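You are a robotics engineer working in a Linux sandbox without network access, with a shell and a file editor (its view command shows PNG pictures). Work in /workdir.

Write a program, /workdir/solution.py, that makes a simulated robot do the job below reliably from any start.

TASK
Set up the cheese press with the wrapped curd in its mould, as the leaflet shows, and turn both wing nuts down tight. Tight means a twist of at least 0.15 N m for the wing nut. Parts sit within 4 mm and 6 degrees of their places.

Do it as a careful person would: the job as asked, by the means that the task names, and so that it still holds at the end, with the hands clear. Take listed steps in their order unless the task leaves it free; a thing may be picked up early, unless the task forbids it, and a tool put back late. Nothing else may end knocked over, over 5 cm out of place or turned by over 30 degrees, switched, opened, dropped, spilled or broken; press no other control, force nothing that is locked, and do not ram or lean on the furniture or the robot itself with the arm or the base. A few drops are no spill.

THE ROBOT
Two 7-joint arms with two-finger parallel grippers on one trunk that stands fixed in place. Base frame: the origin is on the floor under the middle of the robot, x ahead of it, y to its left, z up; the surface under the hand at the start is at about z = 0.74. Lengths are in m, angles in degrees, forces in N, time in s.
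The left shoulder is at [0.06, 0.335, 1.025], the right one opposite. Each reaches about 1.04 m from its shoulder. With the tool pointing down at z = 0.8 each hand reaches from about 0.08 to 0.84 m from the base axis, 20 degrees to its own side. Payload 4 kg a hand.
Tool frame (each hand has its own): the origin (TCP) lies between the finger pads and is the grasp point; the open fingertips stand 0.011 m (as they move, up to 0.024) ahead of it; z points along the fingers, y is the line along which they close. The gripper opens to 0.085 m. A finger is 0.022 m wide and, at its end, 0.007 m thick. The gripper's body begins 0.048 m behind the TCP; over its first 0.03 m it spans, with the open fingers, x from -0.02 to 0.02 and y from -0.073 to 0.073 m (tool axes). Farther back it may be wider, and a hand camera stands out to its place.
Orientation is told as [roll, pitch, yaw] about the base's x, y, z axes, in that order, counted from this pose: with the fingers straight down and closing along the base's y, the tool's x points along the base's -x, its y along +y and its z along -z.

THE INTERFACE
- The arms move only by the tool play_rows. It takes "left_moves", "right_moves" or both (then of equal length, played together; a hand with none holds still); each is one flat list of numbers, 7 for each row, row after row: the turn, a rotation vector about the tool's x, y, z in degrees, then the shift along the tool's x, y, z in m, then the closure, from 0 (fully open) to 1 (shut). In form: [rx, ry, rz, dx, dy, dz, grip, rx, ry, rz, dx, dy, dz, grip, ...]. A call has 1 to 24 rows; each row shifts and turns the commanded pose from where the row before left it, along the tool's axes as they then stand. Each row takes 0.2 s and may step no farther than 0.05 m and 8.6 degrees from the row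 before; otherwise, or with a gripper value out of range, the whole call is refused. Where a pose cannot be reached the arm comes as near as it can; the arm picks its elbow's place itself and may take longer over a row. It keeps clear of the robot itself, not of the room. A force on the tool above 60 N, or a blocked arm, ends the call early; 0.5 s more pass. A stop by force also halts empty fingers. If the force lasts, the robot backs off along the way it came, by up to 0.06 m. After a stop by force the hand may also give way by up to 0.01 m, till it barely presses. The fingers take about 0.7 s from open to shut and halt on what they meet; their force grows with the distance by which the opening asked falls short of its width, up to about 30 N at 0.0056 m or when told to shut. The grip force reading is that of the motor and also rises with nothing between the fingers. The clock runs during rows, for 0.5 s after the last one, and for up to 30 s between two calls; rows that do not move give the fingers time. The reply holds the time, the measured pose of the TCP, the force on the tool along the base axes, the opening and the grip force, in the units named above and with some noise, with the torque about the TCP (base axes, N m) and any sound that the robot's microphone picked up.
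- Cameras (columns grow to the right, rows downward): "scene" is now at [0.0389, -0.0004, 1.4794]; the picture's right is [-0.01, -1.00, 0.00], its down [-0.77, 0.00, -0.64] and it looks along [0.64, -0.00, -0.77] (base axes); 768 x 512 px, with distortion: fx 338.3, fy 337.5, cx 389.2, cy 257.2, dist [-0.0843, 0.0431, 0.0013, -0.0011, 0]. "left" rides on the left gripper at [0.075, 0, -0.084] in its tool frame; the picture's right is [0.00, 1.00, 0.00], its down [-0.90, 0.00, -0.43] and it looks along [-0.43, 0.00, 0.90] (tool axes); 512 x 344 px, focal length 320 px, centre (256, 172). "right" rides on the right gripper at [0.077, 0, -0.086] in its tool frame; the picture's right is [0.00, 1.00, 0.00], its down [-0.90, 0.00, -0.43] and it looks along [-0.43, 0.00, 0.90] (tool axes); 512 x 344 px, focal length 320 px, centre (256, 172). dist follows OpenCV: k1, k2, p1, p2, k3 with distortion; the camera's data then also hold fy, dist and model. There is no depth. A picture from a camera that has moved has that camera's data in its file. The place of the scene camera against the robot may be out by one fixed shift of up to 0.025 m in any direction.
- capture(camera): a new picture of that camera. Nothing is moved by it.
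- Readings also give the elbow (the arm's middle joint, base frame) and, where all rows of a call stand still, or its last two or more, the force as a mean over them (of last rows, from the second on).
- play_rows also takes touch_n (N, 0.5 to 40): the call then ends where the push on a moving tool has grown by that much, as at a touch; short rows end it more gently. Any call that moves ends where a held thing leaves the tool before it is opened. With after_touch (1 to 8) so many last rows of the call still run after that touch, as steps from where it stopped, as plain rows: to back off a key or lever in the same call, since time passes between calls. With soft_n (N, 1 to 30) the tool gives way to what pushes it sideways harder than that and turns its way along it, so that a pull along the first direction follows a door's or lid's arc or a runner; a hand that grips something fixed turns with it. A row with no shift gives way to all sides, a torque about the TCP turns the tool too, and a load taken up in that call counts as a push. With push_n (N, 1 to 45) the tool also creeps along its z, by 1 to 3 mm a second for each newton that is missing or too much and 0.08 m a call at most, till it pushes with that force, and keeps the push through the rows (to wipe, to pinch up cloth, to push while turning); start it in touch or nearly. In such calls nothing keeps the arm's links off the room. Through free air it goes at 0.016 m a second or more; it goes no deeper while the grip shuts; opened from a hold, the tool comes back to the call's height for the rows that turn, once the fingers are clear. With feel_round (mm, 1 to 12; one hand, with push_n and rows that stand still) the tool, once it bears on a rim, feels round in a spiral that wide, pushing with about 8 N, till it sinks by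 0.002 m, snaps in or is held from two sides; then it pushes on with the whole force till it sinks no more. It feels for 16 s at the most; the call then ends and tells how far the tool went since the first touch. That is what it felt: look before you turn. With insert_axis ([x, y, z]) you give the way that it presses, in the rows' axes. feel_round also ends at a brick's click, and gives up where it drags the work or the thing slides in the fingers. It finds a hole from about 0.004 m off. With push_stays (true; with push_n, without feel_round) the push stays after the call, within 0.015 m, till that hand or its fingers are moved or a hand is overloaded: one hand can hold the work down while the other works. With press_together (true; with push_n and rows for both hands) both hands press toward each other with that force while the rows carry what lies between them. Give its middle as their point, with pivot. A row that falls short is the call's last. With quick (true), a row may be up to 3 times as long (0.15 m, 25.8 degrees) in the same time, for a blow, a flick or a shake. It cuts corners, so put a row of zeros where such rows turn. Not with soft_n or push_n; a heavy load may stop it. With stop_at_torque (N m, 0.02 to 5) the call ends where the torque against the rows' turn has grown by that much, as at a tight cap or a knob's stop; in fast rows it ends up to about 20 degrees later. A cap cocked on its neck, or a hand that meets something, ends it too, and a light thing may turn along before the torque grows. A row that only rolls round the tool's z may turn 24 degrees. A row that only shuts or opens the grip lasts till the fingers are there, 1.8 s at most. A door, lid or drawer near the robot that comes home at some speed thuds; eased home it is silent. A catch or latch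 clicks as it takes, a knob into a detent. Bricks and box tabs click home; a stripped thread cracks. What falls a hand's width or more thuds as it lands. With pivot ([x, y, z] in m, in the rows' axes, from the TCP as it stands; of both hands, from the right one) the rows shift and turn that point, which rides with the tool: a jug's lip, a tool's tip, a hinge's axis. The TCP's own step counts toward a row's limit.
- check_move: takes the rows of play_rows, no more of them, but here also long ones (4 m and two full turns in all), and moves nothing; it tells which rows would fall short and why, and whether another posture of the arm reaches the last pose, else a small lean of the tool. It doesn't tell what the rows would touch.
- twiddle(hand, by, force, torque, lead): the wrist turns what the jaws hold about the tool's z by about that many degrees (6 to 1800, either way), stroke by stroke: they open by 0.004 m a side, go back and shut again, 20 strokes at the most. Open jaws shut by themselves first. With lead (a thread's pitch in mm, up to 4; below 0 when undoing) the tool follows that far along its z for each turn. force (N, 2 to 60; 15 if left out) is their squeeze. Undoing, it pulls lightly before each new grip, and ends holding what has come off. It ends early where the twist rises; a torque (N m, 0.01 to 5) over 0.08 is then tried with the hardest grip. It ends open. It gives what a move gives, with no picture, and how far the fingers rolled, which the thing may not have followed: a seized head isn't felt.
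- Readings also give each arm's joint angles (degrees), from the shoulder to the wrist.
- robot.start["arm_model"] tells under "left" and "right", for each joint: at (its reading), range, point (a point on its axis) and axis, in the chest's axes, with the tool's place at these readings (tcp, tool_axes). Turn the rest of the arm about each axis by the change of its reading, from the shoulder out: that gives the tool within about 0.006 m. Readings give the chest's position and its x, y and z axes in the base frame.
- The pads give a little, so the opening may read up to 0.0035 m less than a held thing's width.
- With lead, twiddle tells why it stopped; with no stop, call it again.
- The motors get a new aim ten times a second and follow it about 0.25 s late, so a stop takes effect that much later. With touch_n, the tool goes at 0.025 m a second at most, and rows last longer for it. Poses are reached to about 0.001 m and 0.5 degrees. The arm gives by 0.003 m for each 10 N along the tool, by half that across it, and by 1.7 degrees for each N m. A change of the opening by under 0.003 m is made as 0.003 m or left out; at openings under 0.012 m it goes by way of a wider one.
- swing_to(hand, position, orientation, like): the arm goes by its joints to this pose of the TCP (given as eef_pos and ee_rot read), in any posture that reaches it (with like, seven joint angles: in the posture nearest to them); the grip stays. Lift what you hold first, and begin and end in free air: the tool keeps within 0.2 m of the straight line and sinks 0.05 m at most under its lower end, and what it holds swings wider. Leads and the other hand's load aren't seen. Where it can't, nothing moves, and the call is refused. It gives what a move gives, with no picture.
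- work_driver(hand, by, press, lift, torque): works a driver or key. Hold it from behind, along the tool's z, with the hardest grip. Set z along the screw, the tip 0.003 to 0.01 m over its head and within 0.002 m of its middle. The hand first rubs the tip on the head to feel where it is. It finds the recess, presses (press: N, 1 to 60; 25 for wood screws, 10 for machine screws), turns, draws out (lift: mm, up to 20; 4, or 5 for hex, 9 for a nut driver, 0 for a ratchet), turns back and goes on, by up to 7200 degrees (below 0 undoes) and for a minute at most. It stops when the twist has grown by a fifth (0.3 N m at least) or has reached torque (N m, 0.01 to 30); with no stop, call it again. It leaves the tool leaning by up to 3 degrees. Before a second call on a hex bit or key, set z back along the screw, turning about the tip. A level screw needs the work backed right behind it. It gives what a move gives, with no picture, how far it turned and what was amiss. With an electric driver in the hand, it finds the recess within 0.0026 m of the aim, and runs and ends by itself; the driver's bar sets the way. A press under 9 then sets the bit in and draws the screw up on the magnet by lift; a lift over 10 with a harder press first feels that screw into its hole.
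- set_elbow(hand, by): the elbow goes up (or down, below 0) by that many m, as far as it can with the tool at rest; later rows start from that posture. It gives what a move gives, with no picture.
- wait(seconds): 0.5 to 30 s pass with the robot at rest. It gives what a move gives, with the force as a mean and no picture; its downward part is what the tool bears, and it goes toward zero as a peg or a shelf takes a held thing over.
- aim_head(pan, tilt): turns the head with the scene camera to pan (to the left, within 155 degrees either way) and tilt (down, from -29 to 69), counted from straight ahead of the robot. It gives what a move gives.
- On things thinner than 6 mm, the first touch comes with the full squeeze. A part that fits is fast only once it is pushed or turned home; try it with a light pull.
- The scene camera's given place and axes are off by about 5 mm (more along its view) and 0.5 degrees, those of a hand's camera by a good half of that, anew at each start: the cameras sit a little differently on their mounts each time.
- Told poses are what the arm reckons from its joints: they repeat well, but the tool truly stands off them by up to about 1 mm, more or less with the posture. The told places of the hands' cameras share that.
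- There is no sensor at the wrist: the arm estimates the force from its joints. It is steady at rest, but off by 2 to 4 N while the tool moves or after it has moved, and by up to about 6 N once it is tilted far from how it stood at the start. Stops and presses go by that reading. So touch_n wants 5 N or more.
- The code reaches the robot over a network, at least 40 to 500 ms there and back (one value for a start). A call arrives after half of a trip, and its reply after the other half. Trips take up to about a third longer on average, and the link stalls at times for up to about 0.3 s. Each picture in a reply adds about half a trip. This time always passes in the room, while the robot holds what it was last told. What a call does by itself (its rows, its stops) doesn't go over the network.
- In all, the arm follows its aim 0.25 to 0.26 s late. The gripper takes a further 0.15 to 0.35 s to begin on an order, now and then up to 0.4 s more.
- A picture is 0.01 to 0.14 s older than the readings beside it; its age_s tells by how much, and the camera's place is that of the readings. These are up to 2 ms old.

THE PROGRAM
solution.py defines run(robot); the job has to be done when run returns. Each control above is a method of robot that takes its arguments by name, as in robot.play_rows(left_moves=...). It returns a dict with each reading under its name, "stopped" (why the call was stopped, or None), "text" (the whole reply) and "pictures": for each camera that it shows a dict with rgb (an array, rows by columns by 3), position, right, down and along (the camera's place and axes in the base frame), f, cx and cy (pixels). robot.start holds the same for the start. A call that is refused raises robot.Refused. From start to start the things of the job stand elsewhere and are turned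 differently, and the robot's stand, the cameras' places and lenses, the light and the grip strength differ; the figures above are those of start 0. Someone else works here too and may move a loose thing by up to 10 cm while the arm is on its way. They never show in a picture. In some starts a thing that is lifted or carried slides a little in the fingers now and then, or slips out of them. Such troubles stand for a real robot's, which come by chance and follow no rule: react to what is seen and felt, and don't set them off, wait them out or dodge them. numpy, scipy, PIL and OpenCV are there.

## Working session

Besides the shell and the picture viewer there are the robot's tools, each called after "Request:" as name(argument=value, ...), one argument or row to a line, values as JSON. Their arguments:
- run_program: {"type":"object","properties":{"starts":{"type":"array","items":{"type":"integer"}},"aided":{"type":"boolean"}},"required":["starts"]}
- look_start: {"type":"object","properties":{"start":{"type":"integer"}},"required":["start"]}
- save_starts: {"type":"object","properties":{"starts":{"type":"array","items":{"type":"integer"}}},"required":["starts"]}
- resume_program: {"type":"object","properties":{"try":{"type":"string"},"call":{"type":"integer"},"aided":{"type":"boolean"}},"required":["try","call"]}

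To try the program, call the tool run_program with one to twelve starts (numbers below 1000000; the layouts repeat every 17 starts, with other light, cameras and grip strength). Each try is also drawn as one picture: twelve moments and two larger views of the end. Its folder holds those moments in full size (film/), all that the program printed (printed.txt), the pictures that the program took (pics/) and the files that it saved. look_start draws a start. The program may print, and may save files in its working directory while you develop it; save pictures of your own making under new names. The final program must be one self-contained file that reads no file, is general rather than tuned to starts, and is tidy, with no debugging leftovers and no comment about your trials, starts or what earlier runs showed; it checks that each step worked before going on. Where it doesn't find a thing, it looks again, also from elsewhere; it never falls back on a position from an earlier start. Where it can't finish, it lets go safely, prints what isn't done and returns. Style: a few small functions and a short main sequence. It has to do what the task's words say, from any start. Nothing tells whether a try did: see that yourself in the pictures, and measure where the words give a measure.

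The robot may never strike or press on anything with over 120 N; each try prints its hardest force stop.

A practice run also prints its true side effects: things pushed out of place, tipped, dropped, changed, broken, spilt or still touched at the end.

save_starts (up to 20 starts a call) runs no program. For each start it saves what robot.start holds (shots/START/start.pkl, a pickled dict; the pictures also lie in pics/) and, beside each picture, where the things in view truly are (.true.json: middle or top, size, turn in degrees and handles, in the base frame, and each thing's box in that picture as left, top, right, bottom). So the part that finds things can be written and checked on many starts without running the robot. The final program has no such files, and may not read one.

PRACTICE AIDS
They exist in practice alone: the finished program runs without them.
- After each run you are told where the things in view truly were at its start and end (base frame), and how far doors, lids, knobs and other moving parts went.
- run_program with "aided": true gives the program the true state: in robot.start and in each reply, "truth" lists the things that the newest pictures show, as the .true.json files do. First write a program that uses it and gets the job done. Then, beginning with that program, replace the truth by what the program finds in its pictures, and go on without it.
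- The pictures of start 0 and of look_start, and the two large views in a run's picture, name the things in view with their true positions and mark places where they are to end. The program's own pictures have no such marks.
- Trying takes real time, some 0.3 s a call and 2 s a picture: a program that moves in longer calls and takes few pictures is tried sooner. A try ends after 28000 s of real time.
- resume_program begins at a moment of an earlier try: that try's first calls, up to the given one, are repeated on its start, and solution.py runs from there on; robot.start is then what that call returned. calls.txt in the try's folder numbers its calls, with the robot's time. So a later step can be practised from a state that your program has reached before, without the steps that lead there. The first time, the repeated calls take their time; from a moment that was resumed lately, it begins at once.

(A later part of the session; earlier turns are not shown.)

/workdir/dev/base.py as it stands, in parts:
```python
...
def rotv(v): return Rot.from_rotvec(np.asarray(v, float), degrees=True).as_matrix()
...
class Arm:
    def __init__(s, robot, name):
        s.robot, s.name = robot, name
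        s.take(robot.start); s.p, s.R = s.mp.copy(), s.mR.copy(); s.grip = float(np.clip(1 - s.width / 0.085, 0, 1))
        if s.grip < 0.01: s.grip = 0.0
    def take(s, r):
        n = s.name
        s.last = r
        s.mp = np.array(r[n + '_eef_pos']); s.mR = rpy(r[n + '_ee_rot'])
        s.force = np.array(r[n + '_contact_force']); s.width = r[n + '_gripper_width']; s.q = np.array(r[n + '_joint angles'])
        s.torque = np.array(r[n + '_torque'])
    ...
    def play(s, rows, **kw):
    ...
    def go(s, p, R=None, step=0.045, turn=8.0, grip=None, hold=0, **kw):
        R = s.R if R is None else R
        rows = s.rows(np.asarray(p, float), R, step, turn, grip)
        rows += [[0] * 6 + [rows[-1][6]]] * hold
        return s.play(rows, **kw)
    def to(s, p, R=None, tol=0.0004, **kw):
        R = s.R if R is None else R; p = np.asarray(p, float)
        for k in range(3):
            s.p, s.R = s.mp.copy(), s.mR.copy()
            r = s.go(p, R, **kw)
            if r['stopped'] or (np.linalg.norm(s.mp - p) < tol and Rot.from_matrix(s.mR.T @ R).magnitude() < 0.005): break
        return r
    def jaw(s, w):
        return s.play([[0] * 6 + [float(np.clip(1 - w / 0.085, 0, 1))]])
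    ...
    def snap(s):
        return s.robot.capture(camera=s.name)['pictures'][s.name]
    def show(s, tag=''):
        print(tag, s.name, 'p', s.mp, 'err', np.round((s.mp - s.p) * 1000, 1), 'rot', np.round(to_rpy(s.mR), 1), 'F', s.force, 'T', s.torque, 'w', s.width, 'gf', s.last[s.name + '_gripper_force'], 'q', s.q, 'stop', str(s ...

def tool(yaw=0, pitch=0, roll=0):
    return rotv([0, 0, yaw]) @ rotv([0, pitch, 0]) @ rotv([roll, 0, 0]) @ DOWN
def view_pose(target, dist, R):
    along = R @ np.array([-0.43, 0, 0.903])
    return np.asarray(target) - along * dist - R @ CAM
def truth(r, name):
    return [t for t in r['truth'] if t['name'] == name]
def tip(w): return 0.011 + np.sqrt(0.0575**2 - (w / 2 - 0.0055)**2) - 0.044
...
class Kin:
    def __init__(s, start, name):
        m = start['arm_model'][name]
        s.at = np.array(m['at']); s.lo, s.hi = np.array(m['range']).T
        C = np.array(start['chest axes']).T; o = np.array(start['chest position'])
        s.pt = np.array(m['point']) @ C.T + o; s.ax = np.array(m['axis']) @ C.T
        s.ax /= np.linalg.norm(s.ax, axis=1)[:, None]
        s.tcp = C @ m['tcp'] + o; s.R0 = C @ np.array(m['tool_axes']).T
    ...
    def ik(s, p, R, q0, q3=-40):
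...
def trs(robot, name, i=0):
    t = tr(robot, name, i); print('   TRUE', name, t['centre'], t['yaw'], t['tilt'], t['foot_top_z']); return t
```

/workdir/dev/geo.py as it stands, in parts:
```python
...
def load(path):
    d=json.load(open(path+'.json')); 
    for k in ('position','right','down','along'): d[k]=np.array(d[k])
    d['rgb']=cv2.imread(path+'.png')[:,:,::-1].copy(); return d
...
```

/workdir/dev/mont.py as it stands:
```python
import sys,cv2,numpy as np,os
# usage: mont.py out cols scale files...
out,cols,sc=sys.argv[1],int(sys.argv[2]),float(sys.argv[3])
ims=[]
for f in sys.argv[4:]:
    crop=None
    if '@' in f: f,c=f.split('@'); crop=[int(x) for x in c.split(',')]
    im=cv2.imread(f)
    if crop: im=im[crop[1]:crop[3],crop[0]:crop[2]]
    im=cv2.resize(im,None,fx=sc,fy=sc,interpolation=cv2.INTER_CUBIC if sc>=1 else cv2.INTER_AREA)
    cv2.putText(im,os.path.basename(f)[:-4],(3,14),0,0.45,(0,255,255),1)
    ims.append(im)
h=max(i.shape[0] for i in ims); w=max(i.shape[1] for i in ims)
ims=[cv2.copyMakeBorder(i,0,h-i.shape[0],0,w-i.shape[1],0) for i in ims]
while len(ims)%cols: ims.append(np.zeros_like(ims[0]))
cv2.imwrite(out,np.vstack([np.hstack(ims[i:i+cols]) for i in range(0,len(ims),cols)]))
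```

```bash
cd /workdir/dev
cat > e6.py <<'EOF'
def near(robot, p):
    ts = truth(robot.capture(camera='scene'), 'wing nut')
    t = min(ts, key=lambda t: np.linalg.norm(np.array(t['centre']) - p)); print('   TRUE nut', t['centre'], t['yaw'], t['tilt'], t['foot_top_z']); return t
def run(robot):
    L, A = Arm(robot, 'left'), Arm(robot, 'right')
    t = near(robot, [0.638, -0.293, 0.758]); n = np.array(t['centre'])
    a = np.radians(t['yaw'] - 90); z = np.array([np.cos(a), np.sin(a), 0])
    for yaw, pitch in ((-90, 0), (-180, 0), (-270, 0), (-180, 25), (0, -20)):
        R = tool(yaw, pitch); A.go(view_pose(n, 0.15, R) + 0.01 * up, R); A.snap()
    R = tool(t['yaw'] + 90); print(R[:, 0], z)
    g = n + z * 0.010
    A.go([g[0], g[1], 0.83], R, grip=1 - 0.052 / 0.085)
    A.to([g[0], g[1], 0.7497 + tip(0.040)], tol=0.0003); A.show('at'); A.snap()
    A.jaw(0.03); A.show('grip'); A.snap(); near(robot, n)
    A.go(A.p + 0.06 * up); A.show('lift'); A.snap(); near(robot, n)
    spot = np.array([0.58, -0.12, 0.85])
    A.go(spot, tool(-90)); A.show('spot')
    for beta in (25, 50, 75):
        R = rotv([beta, 0, 0]) @ tool(-90)
        A.go(spot, R); A.show('tilt')
    A.snap(); near(robot, spot)
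    A.go([spot[0], spot[1], 0.80]); A.go([spot[0], spot[1], 0.765], touch_n=5); A.show('down'); A.snap(); near(robot, spot)
    A.jaw(0.056); A.snap(); near(robot, spot)
    A.go(A.p + 0.09 * up - 0.02 * A.R[:, 2]); A.go(A.p, tool(-90)); A.show('back'); A.snap(); near(robot, spot)
EOF
cat base.py e6.py > ../solution.py
```

```text
(no output)
```

Request:
resume_program(
  try="007_start0",
  call=218,
  aided=true,
)

```text
start 0: the program ran to its end; ended at 322 s after 39 calls; force stops 0; side effects: none; picture: runs/008_start0/film.png
truly, at the start (base frame, m): cheese press base middle [0.632, -0.018, 0.831], turned -87.0 degrees; drip dish middle [0.63, 0.207, 0.758], turned -87.0 degrees; cheese mould middle [0.662, -0.192, 0.782], turned -87.0 degrees; wrapped curd middle [0.495, -0.312, 0.769], turned -176.0 degrees; wooden follower middle [0.468, 0.231, 0.769], turned -164.0 degrees; push block middle [0.473, 0.105, 0.766], turned -175.0 degrees; pressing bar middle [0.518, -0.025, 0.768], turned -87.0 degrees; wing nut middle [0.494, -0.175, 0.758], turned 42.0 degrees; wing nut middle [0.637, -0.291, 0.758], turned -81.0 degrees; teal t-shirt middle [0.608, -0.589, 0.775], its own corners (two of the hem, then the upper outer ends) [[0.633, -0.649, 0.741], [0.586, -0.599, 0.741], [0.619, -0.483, 0.741], [0.648, -0.565, 0.741]], the middle of its top edge [0.63, -0.573, 0.817], 17% lying open; cheese press parts board middle [0.603, -0.02, 0.749], turned -87.0 degrees
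truly, at the end (base frame, m): cheese press base middle [0.348, 0.002, 0.822], turned -88.0 degrees; wooden follower middle [0.348, 0.003, 0.836], turned -165.0 degrees; pressing bar middle [0.348, 0.002, 0.873], turned -88.0 degrees; wing nut middle [0.595, -0.209, 0.758], turned -87.0 degrees; cheese press parts board middle [0.603, -0.02, 0.749], turned -87.0 degrees; cheese press leaflet middle [0.893, -0.125, 0.873], turned -86.0 degrees; teal t-shirt middle [0.608, -0.589, 0.775], its own corners (two of the hem, then the upper outer ends) [[0.633, -0.649, 0.741], [0.586, -0.599, 0.741], [0.619, -0.483, 0.741], [0.648, -0.565, 0.741]], the middle of its top edge [0.63, -0.573, 0.817], 17% lying open
   TRUE nut [0.638, -0.293, 0.758] -81.0 90 [0.743, 0.772]
[-0.9877 -0.1564  0.    ] [-0.9877 -0.1564  0.    ]
at right p [ 0.6282 -0.2939  0.7725] err [0.1 0.7 0.2] rot [0.  0.1 9.1] F [ 0.4 -1.2  0.3] T [ 0.19  0.01 -0.07] w 0.0525 gf 0.0 q [  20.8   54.8   32.8   79.5  -32.6   55.3 -151.3] stop None t 300.4
grip right p [ 0.6281 -0.294   0.7725] err [-0.   0.6  0.2] rot [0.  0.1 9.1] F [ 0.3 -1.1  0.3] T [ 0.16  0.02 -0.07] w 0.0392 gf 29.3 q [  20.8   54.8   32.8   79.5  -32.6   55.3 -151.3] stop None t 302.8
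   TRUE nut [0.638, -0.292, 0.758] -83.0 90 [0.743, 0.772]
lift right p [ 0.6276 -0.2942  0.8326] err [-0.5  0.4  0.3] rot [0.  0.2 9.1] F [ 0.4 -0.8  0.2] T [ 0.21 -0.01  0.02] w 0.0392 gf 29.2 q [  21.9   50.    35.2   77.3  -29.9   62.1 -153.2] stop None t 304.6
   TRUE nut [0.638, -0.292, 0.818] -83.0 90 [0.803, 0.832]
spot right p [ 0.6085 -0.2225  0.8403] err [  28.5 -102.5   -9.7] rot [  0.    0.  -31.1] F [-0.1 -1.1 -0.3] T [ 0.09 -0.21  0.03] w 0.0392 gf 29.2 q [  46.2   77.3   96.3   80.4  -78.4   98.2 -175.3] stop None t 307.7
tilt right p [ 0.6068 -0.2216  0.8397] err [  26.8 -101.6  -10.3] rot [  0.4   4.5 -30.7] F [ 1.2 -1.3 -0.7] T [ 0.19  0.15 -0.06] w 0.0392 gf 29.6 q [  42.2   83.   104.4   76.5  -86.4  110.1 -175. ] stop None t 309.0
tilt right p [ 0.6061 -0.2211  0.8391] err [  26.1 -101.1  -10.9] rot [  0.3   5.5 -30.7] F [ 0.9 -0.8  0. ] T [ 0.15  0.03 -0.06] w 0.0392 gf 29.1 q [  41.7   82.8  103.9   75.7  -86.2  110.6 -175.3] stop None t 310.0
tilt right p [ 0.6051 -0.2211  0.8389] err [  25.1 -101.1  -11.1] rot [ -0.1   6.2 -30.3] F [ 1.5 -1.   0.5] T [0.11 0.16 0.04] w 0.0392 gf 29.3 q [  41.3   82.7  103.6   74.7  -85.8  111.1 -175.4] stop None t 310.9
   TRUE nut [0.612, -0.225, 0.823] -124.0 84 [0.807, 0.839]
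down right p [ 0.6215 -0.2306  0.8297] err [  41.5 -110.6   64.7] rot [  0.4   6.3 -29.2] F [-0.3 -0.8 -0.2] T [ 0.17 -0.09  0.1 ] w 0.0392 gf 29.2 q [  37.7   87.1  109.2   71.4  -93.3  115.5 -175.6] stop None t 313.8
   TRUE nut [0.628, -0.235, 0.813] -123.0 84 [0.797, 0.829]
   TRUE nut [0.595, -0.209, 0.758] -87.0 90 [0.743, 0.772]
back right p [ 0.5492 -0.1908  0.8814] err [-30.8 -51.5  21.2] rot [  0.6 -54.1 -28.8] F [ 0.7 -1.5  0.2] T [ 0.13 -0.09  0.32] w 0.057 gf 0.1 q [  91.7   86.5   97.7  122.8  -87.2   40.6 -175.1] stop None t 321.1
   TRUE nut [0.595, -0.209, 0.758] -87.0 90 [0.743, 0.772]
```

```bash
cd /workdir; R=$(ls -d runs/* | tail -1); cut -c1-250 $R/printed.txt | head -6; ls $R/pics/*.png | xargs -n1 basename | tr '\n' ' '; tail -1 $R/calls.txt; python3 dev/mont.py /tmp/b.png 4 1.5 $(for f in $R/pics/*right.png; do echo $f@128,90,384,344; done)
```

```text
   TRUE nut [0.638, -0.293, 0.758] -81.0 90 [0.743, 0.772]
[-0.9877 -0.1564  0.    ] [-0.9877 -0.1564  0.    ]
at right p [ 0.6282 -0.2939  0.7725] err [0.1 0.7 0.2] rot [0.  0.1 9.1] F [ 0.4 -1.2  0.3] T [ 0.19  0.01 -0.07] w 0.0525 gf 0.0 q [  20.8   54.8   32.8   79.5  -32.6   55.3 -151.3] stop None t 300.4
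grip right p [ 0.6281 -0.294   0.7725] err [-0.   0.6  0.2] rot [0.  0.1 9.1] F [ 0.3 -1.1  0.3] T [ 0.16  0.02 -0.07] w 0.0392 gf 29.3 q [  20.8   54.8   32.8   79.5  -32.6   55.3 -151.3] stop None t 302.8
   TRUE nut [0.638, -0.292, 0.758] -83.0 90 [0.743, 0.772]
lift right p [ 0.6276 -0.2942  0.8326] err [-0.5  0.4  0.3] rot [0.  0.2 9.1] F [ 0.4 -0.8  0.2] T [ 0.21 -0.01  0.02] w 0.0392 gf 29.2 q [  21.9   50.    35.2   77.3  -29.9   62.1 -153.2] stop None t 304.6
255_scene.png 256_scene.png 258_right.png 260_right.png 262_right.png 264_right.png 267_right.png 272_right.png 274_right.png 275_scene.png 277_right.png 278_scene.png 283_right.png 284_scene.png 287_right.png 288_scene.png 290_right.png 291_scene.png 294_right.png 295_scene.png 257 321.7 s capture
```

View /tmp/b.png

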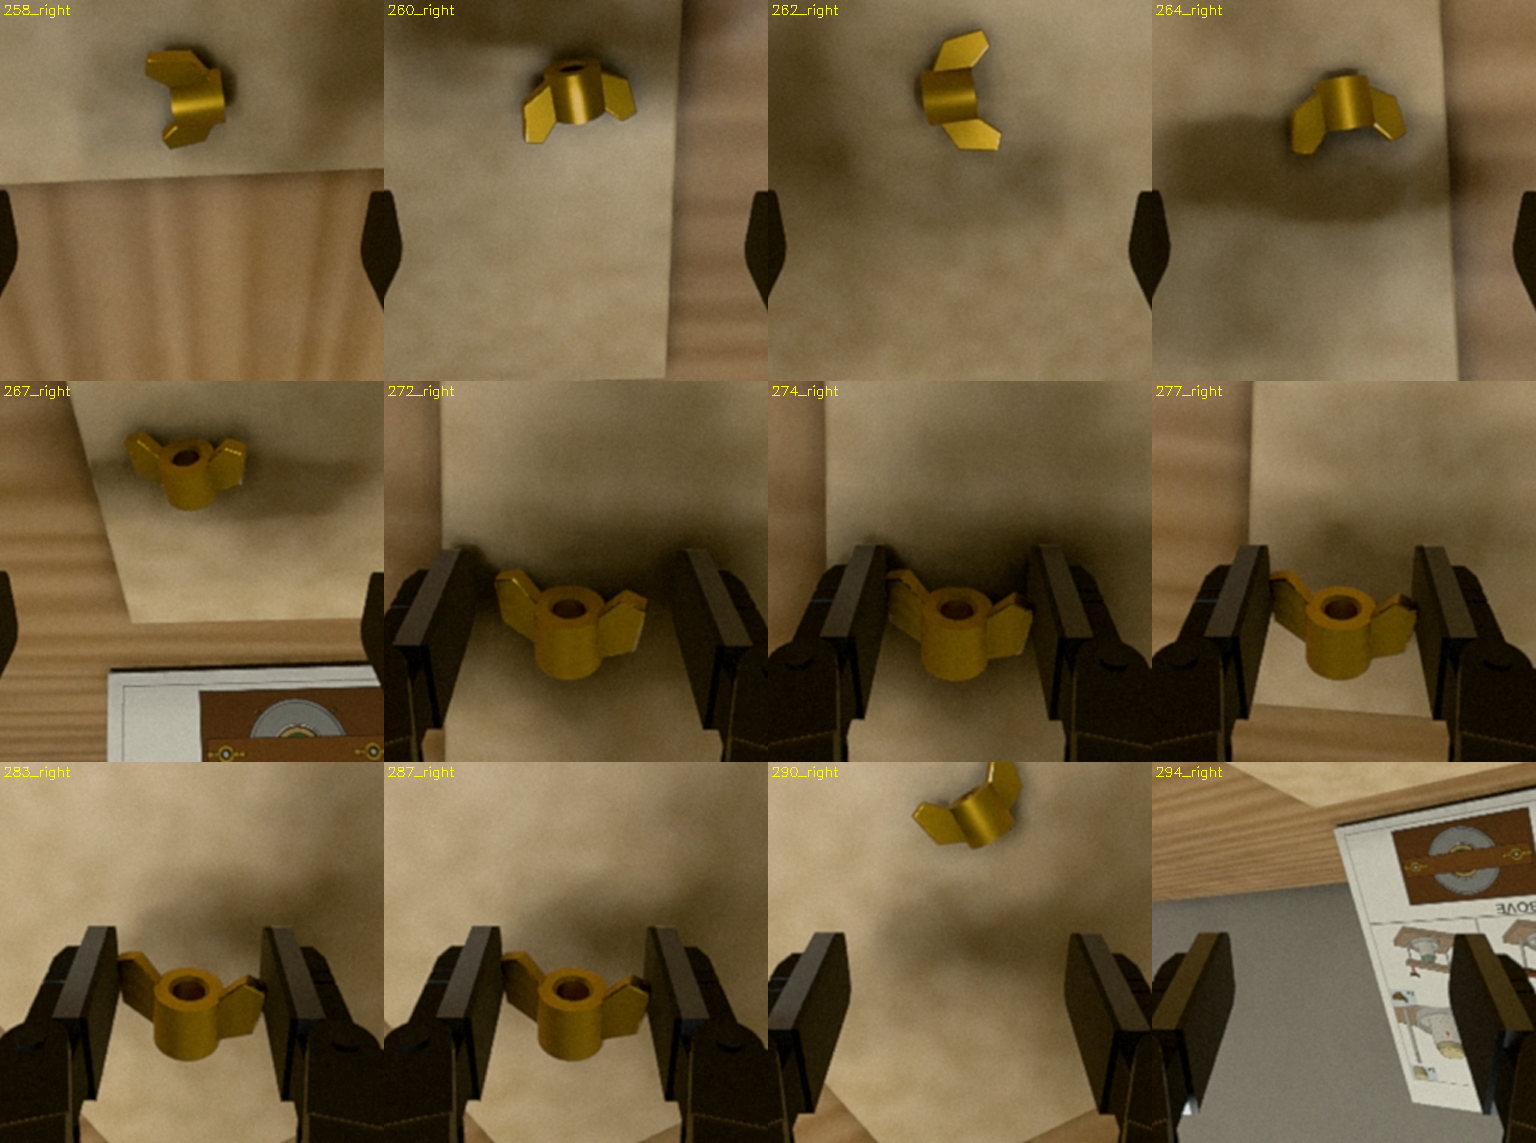

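```bash
cd /workdir/dev
python3 - <<'EOF'
s=open('base.py').read()
s=s.replace("s.robot, s.name = robot, name\n","s.robot, s.name = robot, name; s.kin = Kin(robot.start, name) if 'arm_model' in robot.start else Kin(MODEL, name)\n")
s=s.replace("    def jaw(s, w):","""    def fly(s, p, R, grip=None, step=0.045):
        p = np.asarray(p, float); p0, R0 = s.mp.copy(), s.mR.copy(); s.p, s.R = p0, R0
        ax = np.cross(R0[:, 2], R[:, 2]); ang = np.degrees(np.arctan2(np.linalg.norm(ax), R0[:, 2] @ R[:, 2]))
        lean = ax / (np.linalg.norm(ax) + 1e-12) * ang
        roll = Rot.from_matrix((rotv(lean) @ R0).T @ R).as_rotvec(degrees=True)[2]
        q, e = s.kin.ik(p, R, s.q); sg = 1 if s.name == 'left' else -1
        roll += 360 * round((sg * (q[6] - s.q[6]) - roll) / 360)
        n = int(max(np.linalg.norm(p - p0) / step, np.hypot(ang, roll) / 8)) + 1
        rows = []; pose = lambda k: rotv(lean * k / n) @ R0 @ rotv([0, 0, roll * k / n])
        for k in range(n):
            rows.append([*Rot.from_matrix(pose(k).T @ pose(k + 1)).as_rotvec(degrees=True), *(pose(k).T @ (p - p0) / n), s.grip if grip is None else grip])
        print('   fly', np.round(q), round(e, 4), round(roll))
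        return s.play(rows)
    def jaw(s, w):""")
import pickle
st=pickle.load(open('/workdir/shots/0/start.pkl','rb'))
s+="MODEL = "+repr({k:st[k] for k in ('arm_model','chest axes','chest position')})+"\n"
open('base.py','w').write(s)
EOF
cat > e6.py <<'EOF'
def near(robot, p):
    ts = truth(robot.capture(camera='scene'), 'wing nut')
    t = min(ts, key=lambda t: np.linalg.norm(np.array(t['centre']) - p)); print('   TRUE nut', t['centre'], t['yaw'], t['tilt'], t['foot_top_z']); return t
def run(robot):
    print('arm_model' in robot.start)
    L, A = Arm(robot, 'left'), Arm(robot, 'right')
    t = near(robot, [0.638, -0.293, 0.758]); n = np.array(t['centre'])
    a = np.radians(t['yaw'] - 90); z = np.array([np.cos(a), np.sin(a), 0])
    R = tool(t['yaw'] + 90)
    g = n + z * 0.010
    A.fly([g[0], g[1], 0.85], R, grip=1 - 0.052 / 0.085)
    A.to([g[0], g[1], 0.7497 + tip(0.040)], tol=0.0003); A.show('at')
    A.jaw(0.03); A.show('grip')
    A.go(A.p + 0.06 * up); A.show('lift')
    spot = np.array([0.58, -0.12, 0.85])
    A.fly(spot, tool(-90)); A.show('spot')
    for beta in (25, 50, 75):
        R = rotv([beta, 0, 0]) @ tool(-90)
        A.go(spot, R); A.show('tilt')
    A.snap(); near(robot, spot)
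    A.go([spot[0], spot[1], 0.80]); A.go([spot[0], spot[1], 0.765], touch_n=5); A.show('down'); A.snap(); near(robot, spot)
    A.jaw(0.056); A.snap(); near(robot, spot)
    A.go(A.p + 0.09 * up - 0.02 * A.R[:, 2]); A.go(A.p, tool(-90)); A.show('back'); A.snap(); t = near(robot, spot)
    n = np.array(t['centre'])
    for yaw, pitch in ((-180, 0), (-90, 0), (-130, 30), (0, -30), (-45, 0)):
        R = tool(yaw, pitch); A.fly(view_pose(n, 0.16, R) + 0.01 * up, R); A.snap()
    A.show('end')
EOF
cat base.py e6.py > ../solution.py
```

```text
(no output)
```

Request:
resume_program(
  try="007_start0",
  call=218,
  aided=true,
)

```text
start 0: the program ran to its end; ended at 323 s after 34 calls; force stops 0; side effects: none; picture: runs/009_start0/film.png
truly, at the start (base frame, m): cheese press base middle [0.632, -0.018, 0.831], turned -87.0 degrees; drip dish middle [0.63, 0.207, 0.758], turned -87.0 degrees; cheese mould middle [0.662, -0.192, 0.782], turned -87.0 degrees; wrapped curd middle [0.495, -0.312, 0.769], turned -176.0 degrees; wooden follower middle [0.468, 0.231, 0.769], turned -164.0 degrees; push block middle [0.473, 0.105, 0.766], turned -175.0 degrees; pressing bar middle [0.518, -0.025, 0.768], turned -87.0 degrees; wing nut middle [0.494, -0.175, 0.758], turned 42.0 degrees; wing nut middle [0.637, -0.291, 0.758], turned -81.0 degrees; teal t-shirt middle [0.608, -0.589, 0.775], its own corners (two of the hem, then the upper outer ends) [[0.633, -0.649, 0.741], [0.586, -0.599, 0.741], [0.619, -0.483, 0.741], [0.648, -0.565, 0.741]], the middle of its top edge [0.63, -0.573, 0.817], 17% lying open; cheese press parts board middle [0.603, -0.02, 0.749], turned -87.0 degrees
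truly, at the end (base frame, m): cheese press base middle [0.348, 0.002, 0.822], turned -88.0 degrees; drip dish middle [0.347, 0.002, 0.775], turned -86.0 degrees; cheese mould middle [0.348, 0.002, 0.803], turned -87.0 degrees; wooden follower middle [0.348, 0.003, 0.836], turned -165.0 degrees; push block middle [0.348, 0.003, 0.847], turned -175.0 degrees; pressing bar middle [0.348, 0.002, 0.873], turned -88.0 degrees; wing nut middle [0.492, -0.177, 0.758], turned 42.0 degrees; wing nut middle [0.581, -0.108, 0.76], turned 158.0 degrees; cheese press parts board middle [0.603, -0.02, 0.749], turned -87.0 degrees; cheese press leaflet middle [0.893, -0.125, 0.873], turned -86.0 degrees
.4 149.1] stop None t 283.7
grip right p [ 0.6281 -0.2948  0.7727] err [-0.  -0.2  0.4] rot [-0.  -0.1  9.1] F [0.8 0.3 0.2] T [-0.24 -0.27 -0.06] w 0.0392 gf 29.1 q [-22.7  65.6 -56.6  77.5  56.1  66.3 149. ] stop None t 285.8
lift right p [ 0.6276 -0.2948  0.8323] err [-0.5 -0.2 -0. ] rot [0.1 0.2 9.2] F [ 0.8 -0.6 -0.4] T [ 0.25 -0.08 -0.03] w 0.0392 gf 29.8 q [-23.2  60.9 -59.1  75.   51.8  72.1 151.8] stop None t 286.9
   fly [  2.  51. -40.  77.  34.  64.  44.] 0.0 99
spot right p [ 0.5808 -0.1198  0.8506] err [0.8 0.2 0.6] rot [  0.1   0.1 -89.7] F [ 0.3 -0.8  0.1] T [ 0.2  -0.02  0.  ] w 0.0392 gf 28.9 q [  2.2  50.7 -38.8  76.5  32.6  63.9  45.5] stop None t 290.2
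tilt right p [ 0.5801 -0.1202  0.8504] err [ 0.1 -0.2  0.4] rot [  0.2  25.1 -89.8] F [ 0.7  0.6 -1.4] T [-0.06  0.07  0.18] w 0.0392 gf 29.1 q [-19.4  55.  -52.8  86.3  22.8  47.3  60.4] stop None t 291.8
tilt right p [ 0.5804 -0.1202  0.8505] err [ 0.4 -0.2  0.5] rot [  0.2  50.2 -89.7] F [-1.2  1.  -1.6] T [-0.14 -0.33 -0.09] w 0.0392 gf 29.7 q [-35.9  72.2 -66.9  89.3  16.6  41.4  77.7] stop None t 293.3
tilt right p [ 0.5811 -0.1211  0.8507] err [ 1.1 -1.1  0.7] rot [  0.1  75.1 -90. ] F [-1.9  2.  -0.2] T [-0.23 -0.26 -0.1 ] w 0.0392 gf 29.8 q [-44.   95.  -77.3  85.8  12.5  45.6  93.7] stop None t 294.8
   TRUE nut [0.581, -0.108, 0.837] 162.0 15 [0.823, 0.852]
down right p [ 0.5807 -0.1197  0.7775] err [0. 0. 0.] rot [ -0.1  74.6 -90.2] F [-1.9  1.1  2.5] T [-0.7   0.01 -0.06] w 0.0392 gf 29.1 q [-43.1 101.7 -74.2  82.   15.1  45.9  98.9] stop stopped in row 1 (right hand): the force on the tool changed by as much as was asked; the commanded pose now l t 298.8
   TRUE nut [0.581, -0.107, 0.764] 162.0 16 [0.75, 0.779]
   TRUE nut [0.581, -0.108, 0.76] 158.0 0 [0.749, 0.772]
back right p [ 0.5812 -0.1397  0.8731] err [ 0.5 -0.7  0.3] rot [ -0.1   0.7 -90.2] F [ 0.1 -0.8  1.1] T [0.16 0.12 0.18] w 0.0562 gf 0.1 q [ -0.9  48.4 -40.   76.8  31.1  65.6  47.8] stop None t 305.6
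   TRUE nut [0.581, -0.108, 0.76] 158.0 0 [0.749, 0.772]
   fly [  3.  53. -40.  78.  35.  62. -48.] 0.0 90
   fly [  2.  53. -40.  77.  35.  62.  43.] 0.0 -90
   fly [-16.  45. -40. 113.  54.   9. -11.] 0.0 40
   fly [  6.  44. -40. 112.  91.  41.  70.] 0.0 -136
   fly [  2.  54. -40.  76.  35.  63.  88.] 0.0 45
end right p [ 0.5869 -0.1133  0.8301] err [ 0.8 -0.2  0.6] rot [  0.2   0.  -45.1] F [ 0.2 -1.2  0.3] T [ 0.16 -0.02  0.28] w 0.057 gf 0.1 q [  6.   51.2 -31.7  75.9  28.   60.4  93.1] stop None t 322.8
```

```bash
cd /workdir; R=$(ls -d runs/* | tail -1); cut -c1-250 $R/printed.txt | head -3; tail -1 $R/calls.txt; python3 dev/mont.py /tmp/b.png 5 1.2 $(for f in $R/pics/*right.png; do echo $f@128,90,384,344; done)
```

```text
True
   TRUE nut [0.638, -0.293, 0.758] -81.0 90 [0.743, 0.772]
   fly [-16.  52. -40.  74.  34.  65. 162.] 0.0 -52
252 323.0 s capture
```

View /tmp/b.png

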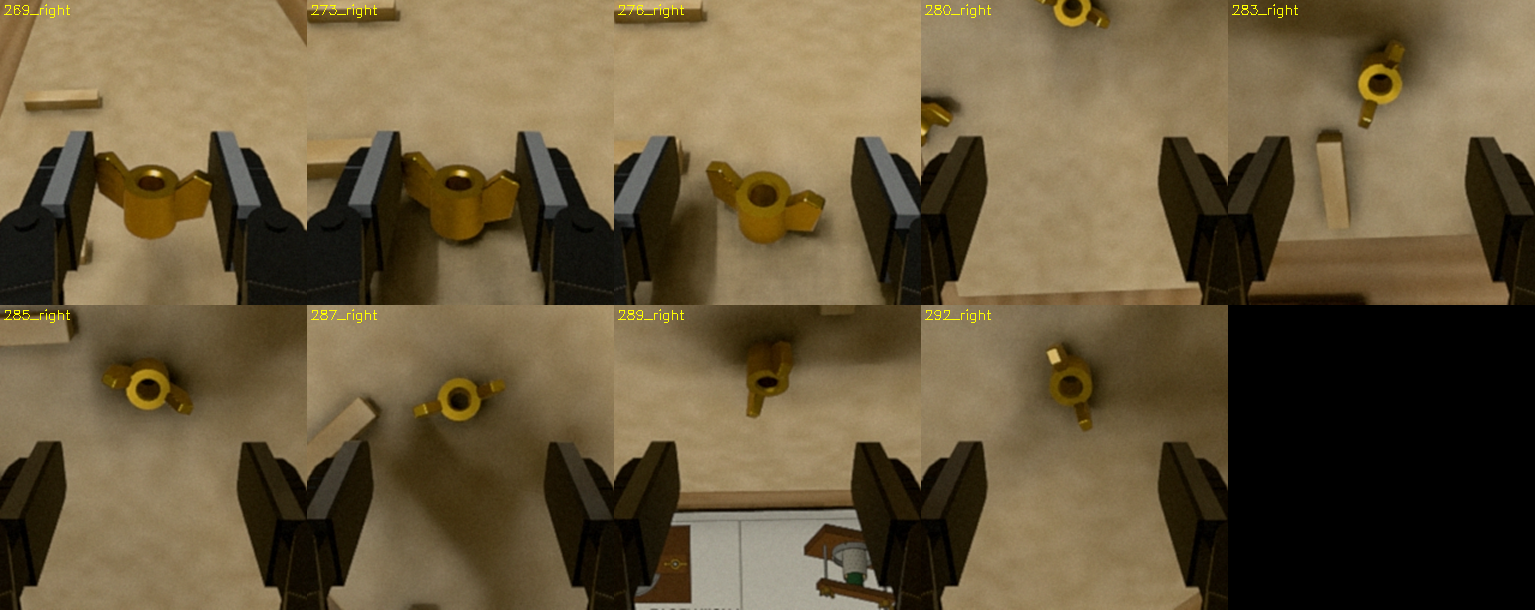

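```bash
cd /workdir/dev
cat > e7.py <<'EOF'
def near(robot, p):
    ts = truth(robot.capture(camera='scene'), 'wing nut') + truth(robot.capture(camera='right'), 'wing nut')
    t = min(ts, key=lambda t: np.linalg.norm(np.array(t['centre']) - p)); print('   TRUE nut', t['centre'], t['yaw'], t['tilt'], t['foot_top_z']); return t
def extra(A): print('      ', [l for l in A.last['text'].split('\n') if not any(k in l for k in ('_eef', '_ee_', '_contact', '_torque:', '_gripper', '_joint', '_elbow', 'chest', 'head pan', 'clock'))])
def run(robot):
    L, A = Arm(robot, 'left'), Arm(robot, 'right')
    n = np.array([0.581, -0.108, 0.76])
    R = tool(158 - 180)
    A.fly([n[0], n[1], 0.83], R, grip=1 - 0.03 / 0.085)
    A.to([n[0], n[1], 0.752 + tip(0.018)], R); A.snap(); A.jaw(0); A.show('grip')
    A.go([n[0], n[1], 0.945]); near(robot, n)
    rod = np.array([0.3507, -0.074, 0.904]); R = tool(0)
    A.fly([rod[0], rod[1], 0.945], R); A.to([rod[0], rod[1], 0.94], R, tol=0.0003); A.show('over'); near(robot, rod)
    A.go([rod[0], rod[1], 0.92], touch_n=5); A.show('touch'); extra(A); near(robot, rod)
    for k in range(3):
        A.play([[0, 0, 20, 0, 0, 0, 1]] * 5, push_n=5); A.show('turn'); extra(A)
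    near(robot, rod); trs(robot, 'cheese press base')
    A.jaw(0.05); near(robot, rod)
    A.play([[0, 0, -22.5, 0, 0, 0, A.grip]] * 8); A.jaw(0); A.show('regrip'); near(robot, rod)
    A.take(robot.twiddle(hand='right', by=720, force=20, lead=1.25, torque=0.2)); A.show('twiddle'); extra(A); near(robot, rod); trs(robot, 'cheese press base')
EOF
cat base.py e7.py > ../solution.py
```

```text
(no output)
```

Request:
resume_program(
  try="009_start0",
  call=252,
  aided=true,
)

```text
start 0: the program ran to its end; ended at 413 s after 35 calls; force stops 0; side effects: none; picture: runs/010_start0/film.png
truly, at the start (base frame, m): cheese press base middle [0.632, -0.018, 0.831], turned -87.0 degrees; drip dish middle [0.63, 0.207, 0.758], turned -87.0 degrees; cheese mould middle [0.662, -0.192, 0.782], turned -87.0 degrees; wrapped curd middle [0.495, -0.312, 0.769], turned -176.0 degrees; wooden follower middle [0.468, 0.231, 0.769], turned -164.0 degrees; push block middle [0.473, 0.105, 0.766], turned -175.0 degrees; pressing bar middle [0.518, -0.025, 0.768], turned -87.0 degrees; wing nut middle [0.494, -0.175, 0.758], turned 42.0 degrees; wing nut middle [0.637, -0.291, 0.758], turned -81.0 degrees; teal t-shirt middle [0.608, -0.589, 0.775], its own corners (two of the hem, then the upper outer ends) [[0.633, -0.649, 0.741], [0.586, -0.599, 0.741], [0.619, -0.483, 0.741], [0.648, -0.565, 0.741]], the middle of its top edge [0.63, -0.573, 0.817], 17% lying open; cheese press parts board middle [0.603, -0.02, 0.749], turned -87.0 degrees
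truly, at the end (base frame, m): cheese press base middle [0.348, 0.002, 0.822], turned -88.0 degrees; drip dish middle [0.347, 0.002, 0.775], turned -87.0 degrees; cheese mould middle [0.347, 0.002, 0.803], turned -87.0 degrees; wooden follower middle [0.347, 0.002, 0.836], turned -165.0 degrees; push block middle [0.348, 0.003, 0.847], turned -176.0 degrees; pressing bar middle [0.347, 0.002, 0.873], turned -88.0 degrees; wing nut middle [0.492, -0.177, 0.758], turned 42.0 degrees; wing nut middle [0.35, -0.076, 0.9], turned 37.0 degrees; cheese press parts board middle [0.603, -0.02, 0.749], turned -87.0 degrees
0.24] w 0.0181 gf 29.9 q [  3.8  26.6 -52.4 105.1  23.9  60.3 114.4] stop None t 337.6
   TRUE nut [0.35, -0.073, 0.924] -180.0 0 [0.913, 0.936]
touch right p [ 0.3503 -0.0736  0.9311] err [0. 0. 0.] rot [ 0.   0.3 -0.1] F [ 0.8 -2.   1. ] T [ 0.28  0.12 -0.18] w 0.0181 gf 30.2 q [  4.3  27.3 -51.8 106.   24.7  59.  113.7] stop stopped in row 1 (right hand): the force on the tool changed by as much as was asked; the commanded pose now l t 339.9
       ["right joints allow a turn about the tool's z of: [360.0, -110.0]", "stopped in row 1 (right hand): the force on the tool changed by as much as was asked; the commanded pose now lies on the row's line, as far along as the tool got"]
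   TRUE nut [0.35, -0.073, 0.915] 180.0 0 [0.904, 0.927]
turn right p [ 0.3508 -0.076   0.9289] err [0. 0. 0.] rot [  -0.1    0.2 -100.4] F [ 0.8 -4.6  3.1] T [-0.1   0.02  0.13] w 0.0181 gf 29.6 q [ 21.1  20.7 -26.  107.2  10.8  54.4  27.7] stop None t 343.9
       ["right joints allow a turn about the tool's z of: [280.0, -210.0]"]
turn right p [ 0.3505 -0.0757  0.9188] err [0. 0. 0.] rot [  0.2   0.1 159.6] F [-0.6 -4.3  1. ] T [-0.08 -0.33 -0.02] w 0.0181 gf 29.6 q [ 38.8  19.4  -3.  108.6   1.4  52.2 -62.9] stop None t 347.2
       ["right joints allow a turn about the tool's z of: [190.0, -310.0]"]
turn right p [ 0.3514 -0.0756  0.9161] err [0. 0. 0.] rot [-0.2 -0.1 59.6] F [ 0.6 -5.2  5.8] T [ 0.23 -0.11 -0.05] w 0.0181 gf 29.8 q [  56.1   19.8   19.6  109.6   -8.1   51.8 -152.9] stop None t 350.5
       ["right joints allow a turn about the tool's z of: [90.0, -360.0]"]
   TRUE nut [0.351, -0.076, 0.901] -119.0 0 [0.889, 0.912]
   TRUE cheese press base [0.348, 0.002, 0.822] -88.0 0 [0.74, 0.904]
   TRUE nut [0.351, -0.076, 0.901] -119.0 0 [0.889, 0.912]
regrip right p [ 0.3511 -0.0757  0.9145] err [-0.3 -0.1 -1.6] rot [   0.     0.1 -120.3] F [ 2.6 -2.4  0.4] T [ 0.13  0.   -0.05] w 0.0181 gf 29.3 q [ -7.1  52.9 -88.3 107.7  54.7  78.  -36.5] stop None t 359.6
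   TRUE nut [0.35, -0.076, 0.901] -120.0 0 [0.889, 0.912]
twiddle right p [ 0.3493 -0.0763  0.9121] err [-2.1 -0.7 -4. ] rot [-0.2 -0.7 60.2] F [-0.3 -1.   0.6] T [ 0.3  -0.39  0.15] w 0.0281 gf 0.1 q [  83.6   27.4   59.7  111.8  -28.9   56.4 -130.2] stop None t 412.2
       ['left_mean force: [-0.11, 0.5, 0.9]', 'right_mean force: [-0.33, -1.2, 0.57]', 'fingers rolled: 720.0', 'strokes: 5']
   TRUE nut [0.35, -0.076, 0.9] 37.0 0 [0.888, 0.911]
   TRUE cheese press base [0.348, 0.002, 0.822] -88.0 0 [0.74, 0.904]
```

```bash
cd /workdir; R=$(ls -d runs/* | tail -1); cut -c1-350 $R/printed.txt | head -12; tail -22 $R/calls.txt | tr '\n' ';'; python3 dev/mont.py /tmp/b.png 4 1.5 $(for f in $R/pics/*right.png; do echo $f@128,90,384,344; done)
```

```text
   fly [  3.  53. -40.  76.  35.  63. 110.] 0.0 -23
grip right p [ 0.5808 -0.1084  0.7763] err [-0.2 -0.4 -0.1] rot [  0.2  -0.2 -22.4] F [ 0.4 -1.6 -0.2] T [ 0.23 -0.07  0.07] w 0.0181 gf 30.1 q [  5.1  56.4 -34.7  78.9  35.2  55.3 109.9] stop None t 329.2
   TRUE nut [0.492, -0.177, 0.758] 42.0 90 [0.743, 0.772]
   fly [ 11.  22. -40. 105.  16.  59. 122.] 0.0 -22
over right p [ 0.3504 -0.0738  0.9401] err [-0.3  0.2  0.1] rot [-0.   0.2 -0.1] F [ 0.9 -1.1 -0.3] T [ 0.06  0.21 -0.24] w 0.0181 gf 29.9 q [  3.8  26.6 -52.4 105.1  23.9  60.3 114.4] stop None t 337.6
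   TRUE nut [0.35, -0.073, 0.924] -180.0 0 [0.913, 0.936]
touch right p [ 0.3503 -0.0736  0.9311] err [0. 0. 0.] rot [ 0.   0.3 -0.1] F [ 0.8 -2.   1. ] T [ 0.28  0.12 -0.18] w 0.0181 gf 30.2 q [  4.3  27.3 -51.8 106.   24.7  59.  113.7] stop stopped in row 1 (right hand): the force on the tool changed by as much as was asked; the commanded pose now l t 339.9
       ["right joints allow a turn about the tool's z of: [360.0, -110.0]", "stopped in row 1 (right hand): the force on the tool changed by as much as was asked; the commanded pose now lies on the row's line, as far along as the tool got"]
   TRUE nut [0.35, -0.073, 0.915] 180.0 0 [0.904, 0.927]
turn right p [ 0.3508 -0.076   0.9289] err [0. 0. 0.] rot [  -0.1    0.2 -100.4] F [ 0.8 -4.6  3.1] T [-0.1   0.02  0.13] w 0.0181 gf 29.6 q [ 21.1  20.7 -26.  107.2  10.8  54.4  27.7] stop None t 343.9
       ["right joints allow a turn about the tool's z of: [280.0, -210.0]"]
turn right p [ 0.3505 -0.0757  0.9188] err [0. 0. 0.] rot [  0.2   0.1 159.6] F [-0.6 -4.3  1. ] T [-0.08 -0.33 -0.02] w 0.0181 gf 29.6 q [ 38.8  19.4  -3.  108.6   1.4  52.2 -62.9] stop None t 347.2
266 337.9 s capture;267 338.3 s capture;268 339.9 s play_rows;269 340.1 s capture;270 340.4 s capture;271 343.9 s play_rows;272 347.2 s play_rows;273 350.5 s play_rows;274 350.8 s capture;275 351.1 s capture;276 351.5 s capture;277 353.5 s play_rows;278 353.8 s capture;279 354.1 s capture;280 358.0 s play_rows;281 359.6 s play_rows;282 359.8 s capture;283 360.1 s capture;284 412.2 s twiddle;285 412.5 s capture;286 412.8 s capture;287 413.2 s capture;
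```

View /tmp/b.png

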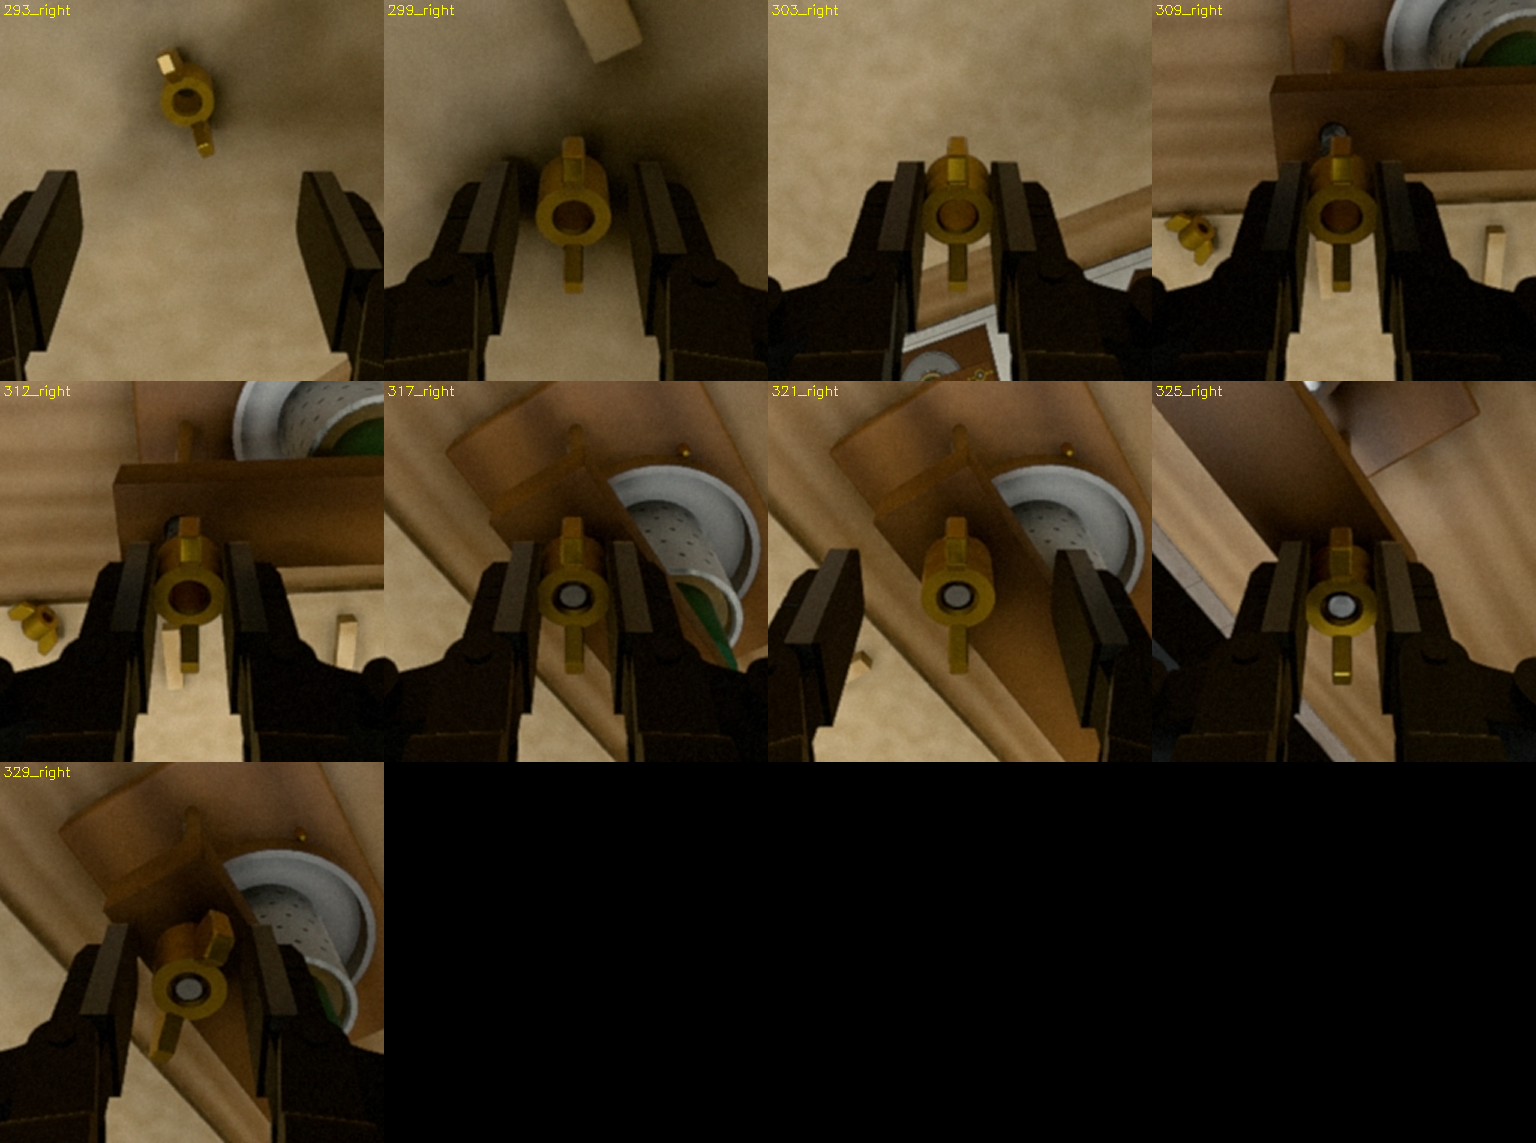

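```bash
cd /workdir/dev
cat > e8.py <<'EOF'
def near(robot, p):
    ts = truth(robot.capture(camera='right'), 'wing nut')
    t = min(ts, key=lambda t: np.linalg.norm(np.array(t['centre']) - p)); print('   TRUE nut', t['centre'], t['yaw'], t['tilt'], t['foot_top_z']); return t
def extra(A): print('      ', [l for l in A.last['text'].split('\n') if not any(k in l for k in ('_eef', '_ee_', '_contact', '_torque:', '_gripper', '_joint', '_elbow', 'chest', 'head pan', 'clock', 'allow'))])
def run(robot):
    L, A = Arm(robot, 'left'), Arm(robot, 'right')
    rod = np.array([0.3505, -0.076, 0.914])
    A.jaw(0.052); op = A.grip
    A.fly(rod, tool(-30 - 30)); A.show('x')
    A.fly(rod, tool(-120 + 0)); A.show('x')
    A.play([[0, 0, -22.5, 0, 0, 0, op]] * 8); A.show('start')
    for k in range(16):
        A.jaw(0.0); z0 = A.mp[2]; T0 = A.torque[2]
        r = A.play([[0, 0, 15, 0, 0, 0.00125 / 24, 1]] * 12, stop_at_torque=0.2); A.show('stroke %d T0 %.2f' % (k, T0)); extra(A)
        if k % 2 or r['stopped']: near(robot, rod)
        if r['stopped']: break
        A.jaw(0.052)
        A.play([[0, 0, -22.5, 0, 0, 0, op]] * 8)
    A.take(robot.wait(seconds=1)); A.show('wait'); extra(A)
    for k in range(6):
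        A.play([[0, 0, 3, 0, 0, 0, 1]] * 2); A.show('more'); near(robot, rod)
    trs(robot, 'pressing bar'); trs(robot, 'cheese press base')
EOF
cat base.py e8.py > ../solution.py
```

```text
(no output)
```

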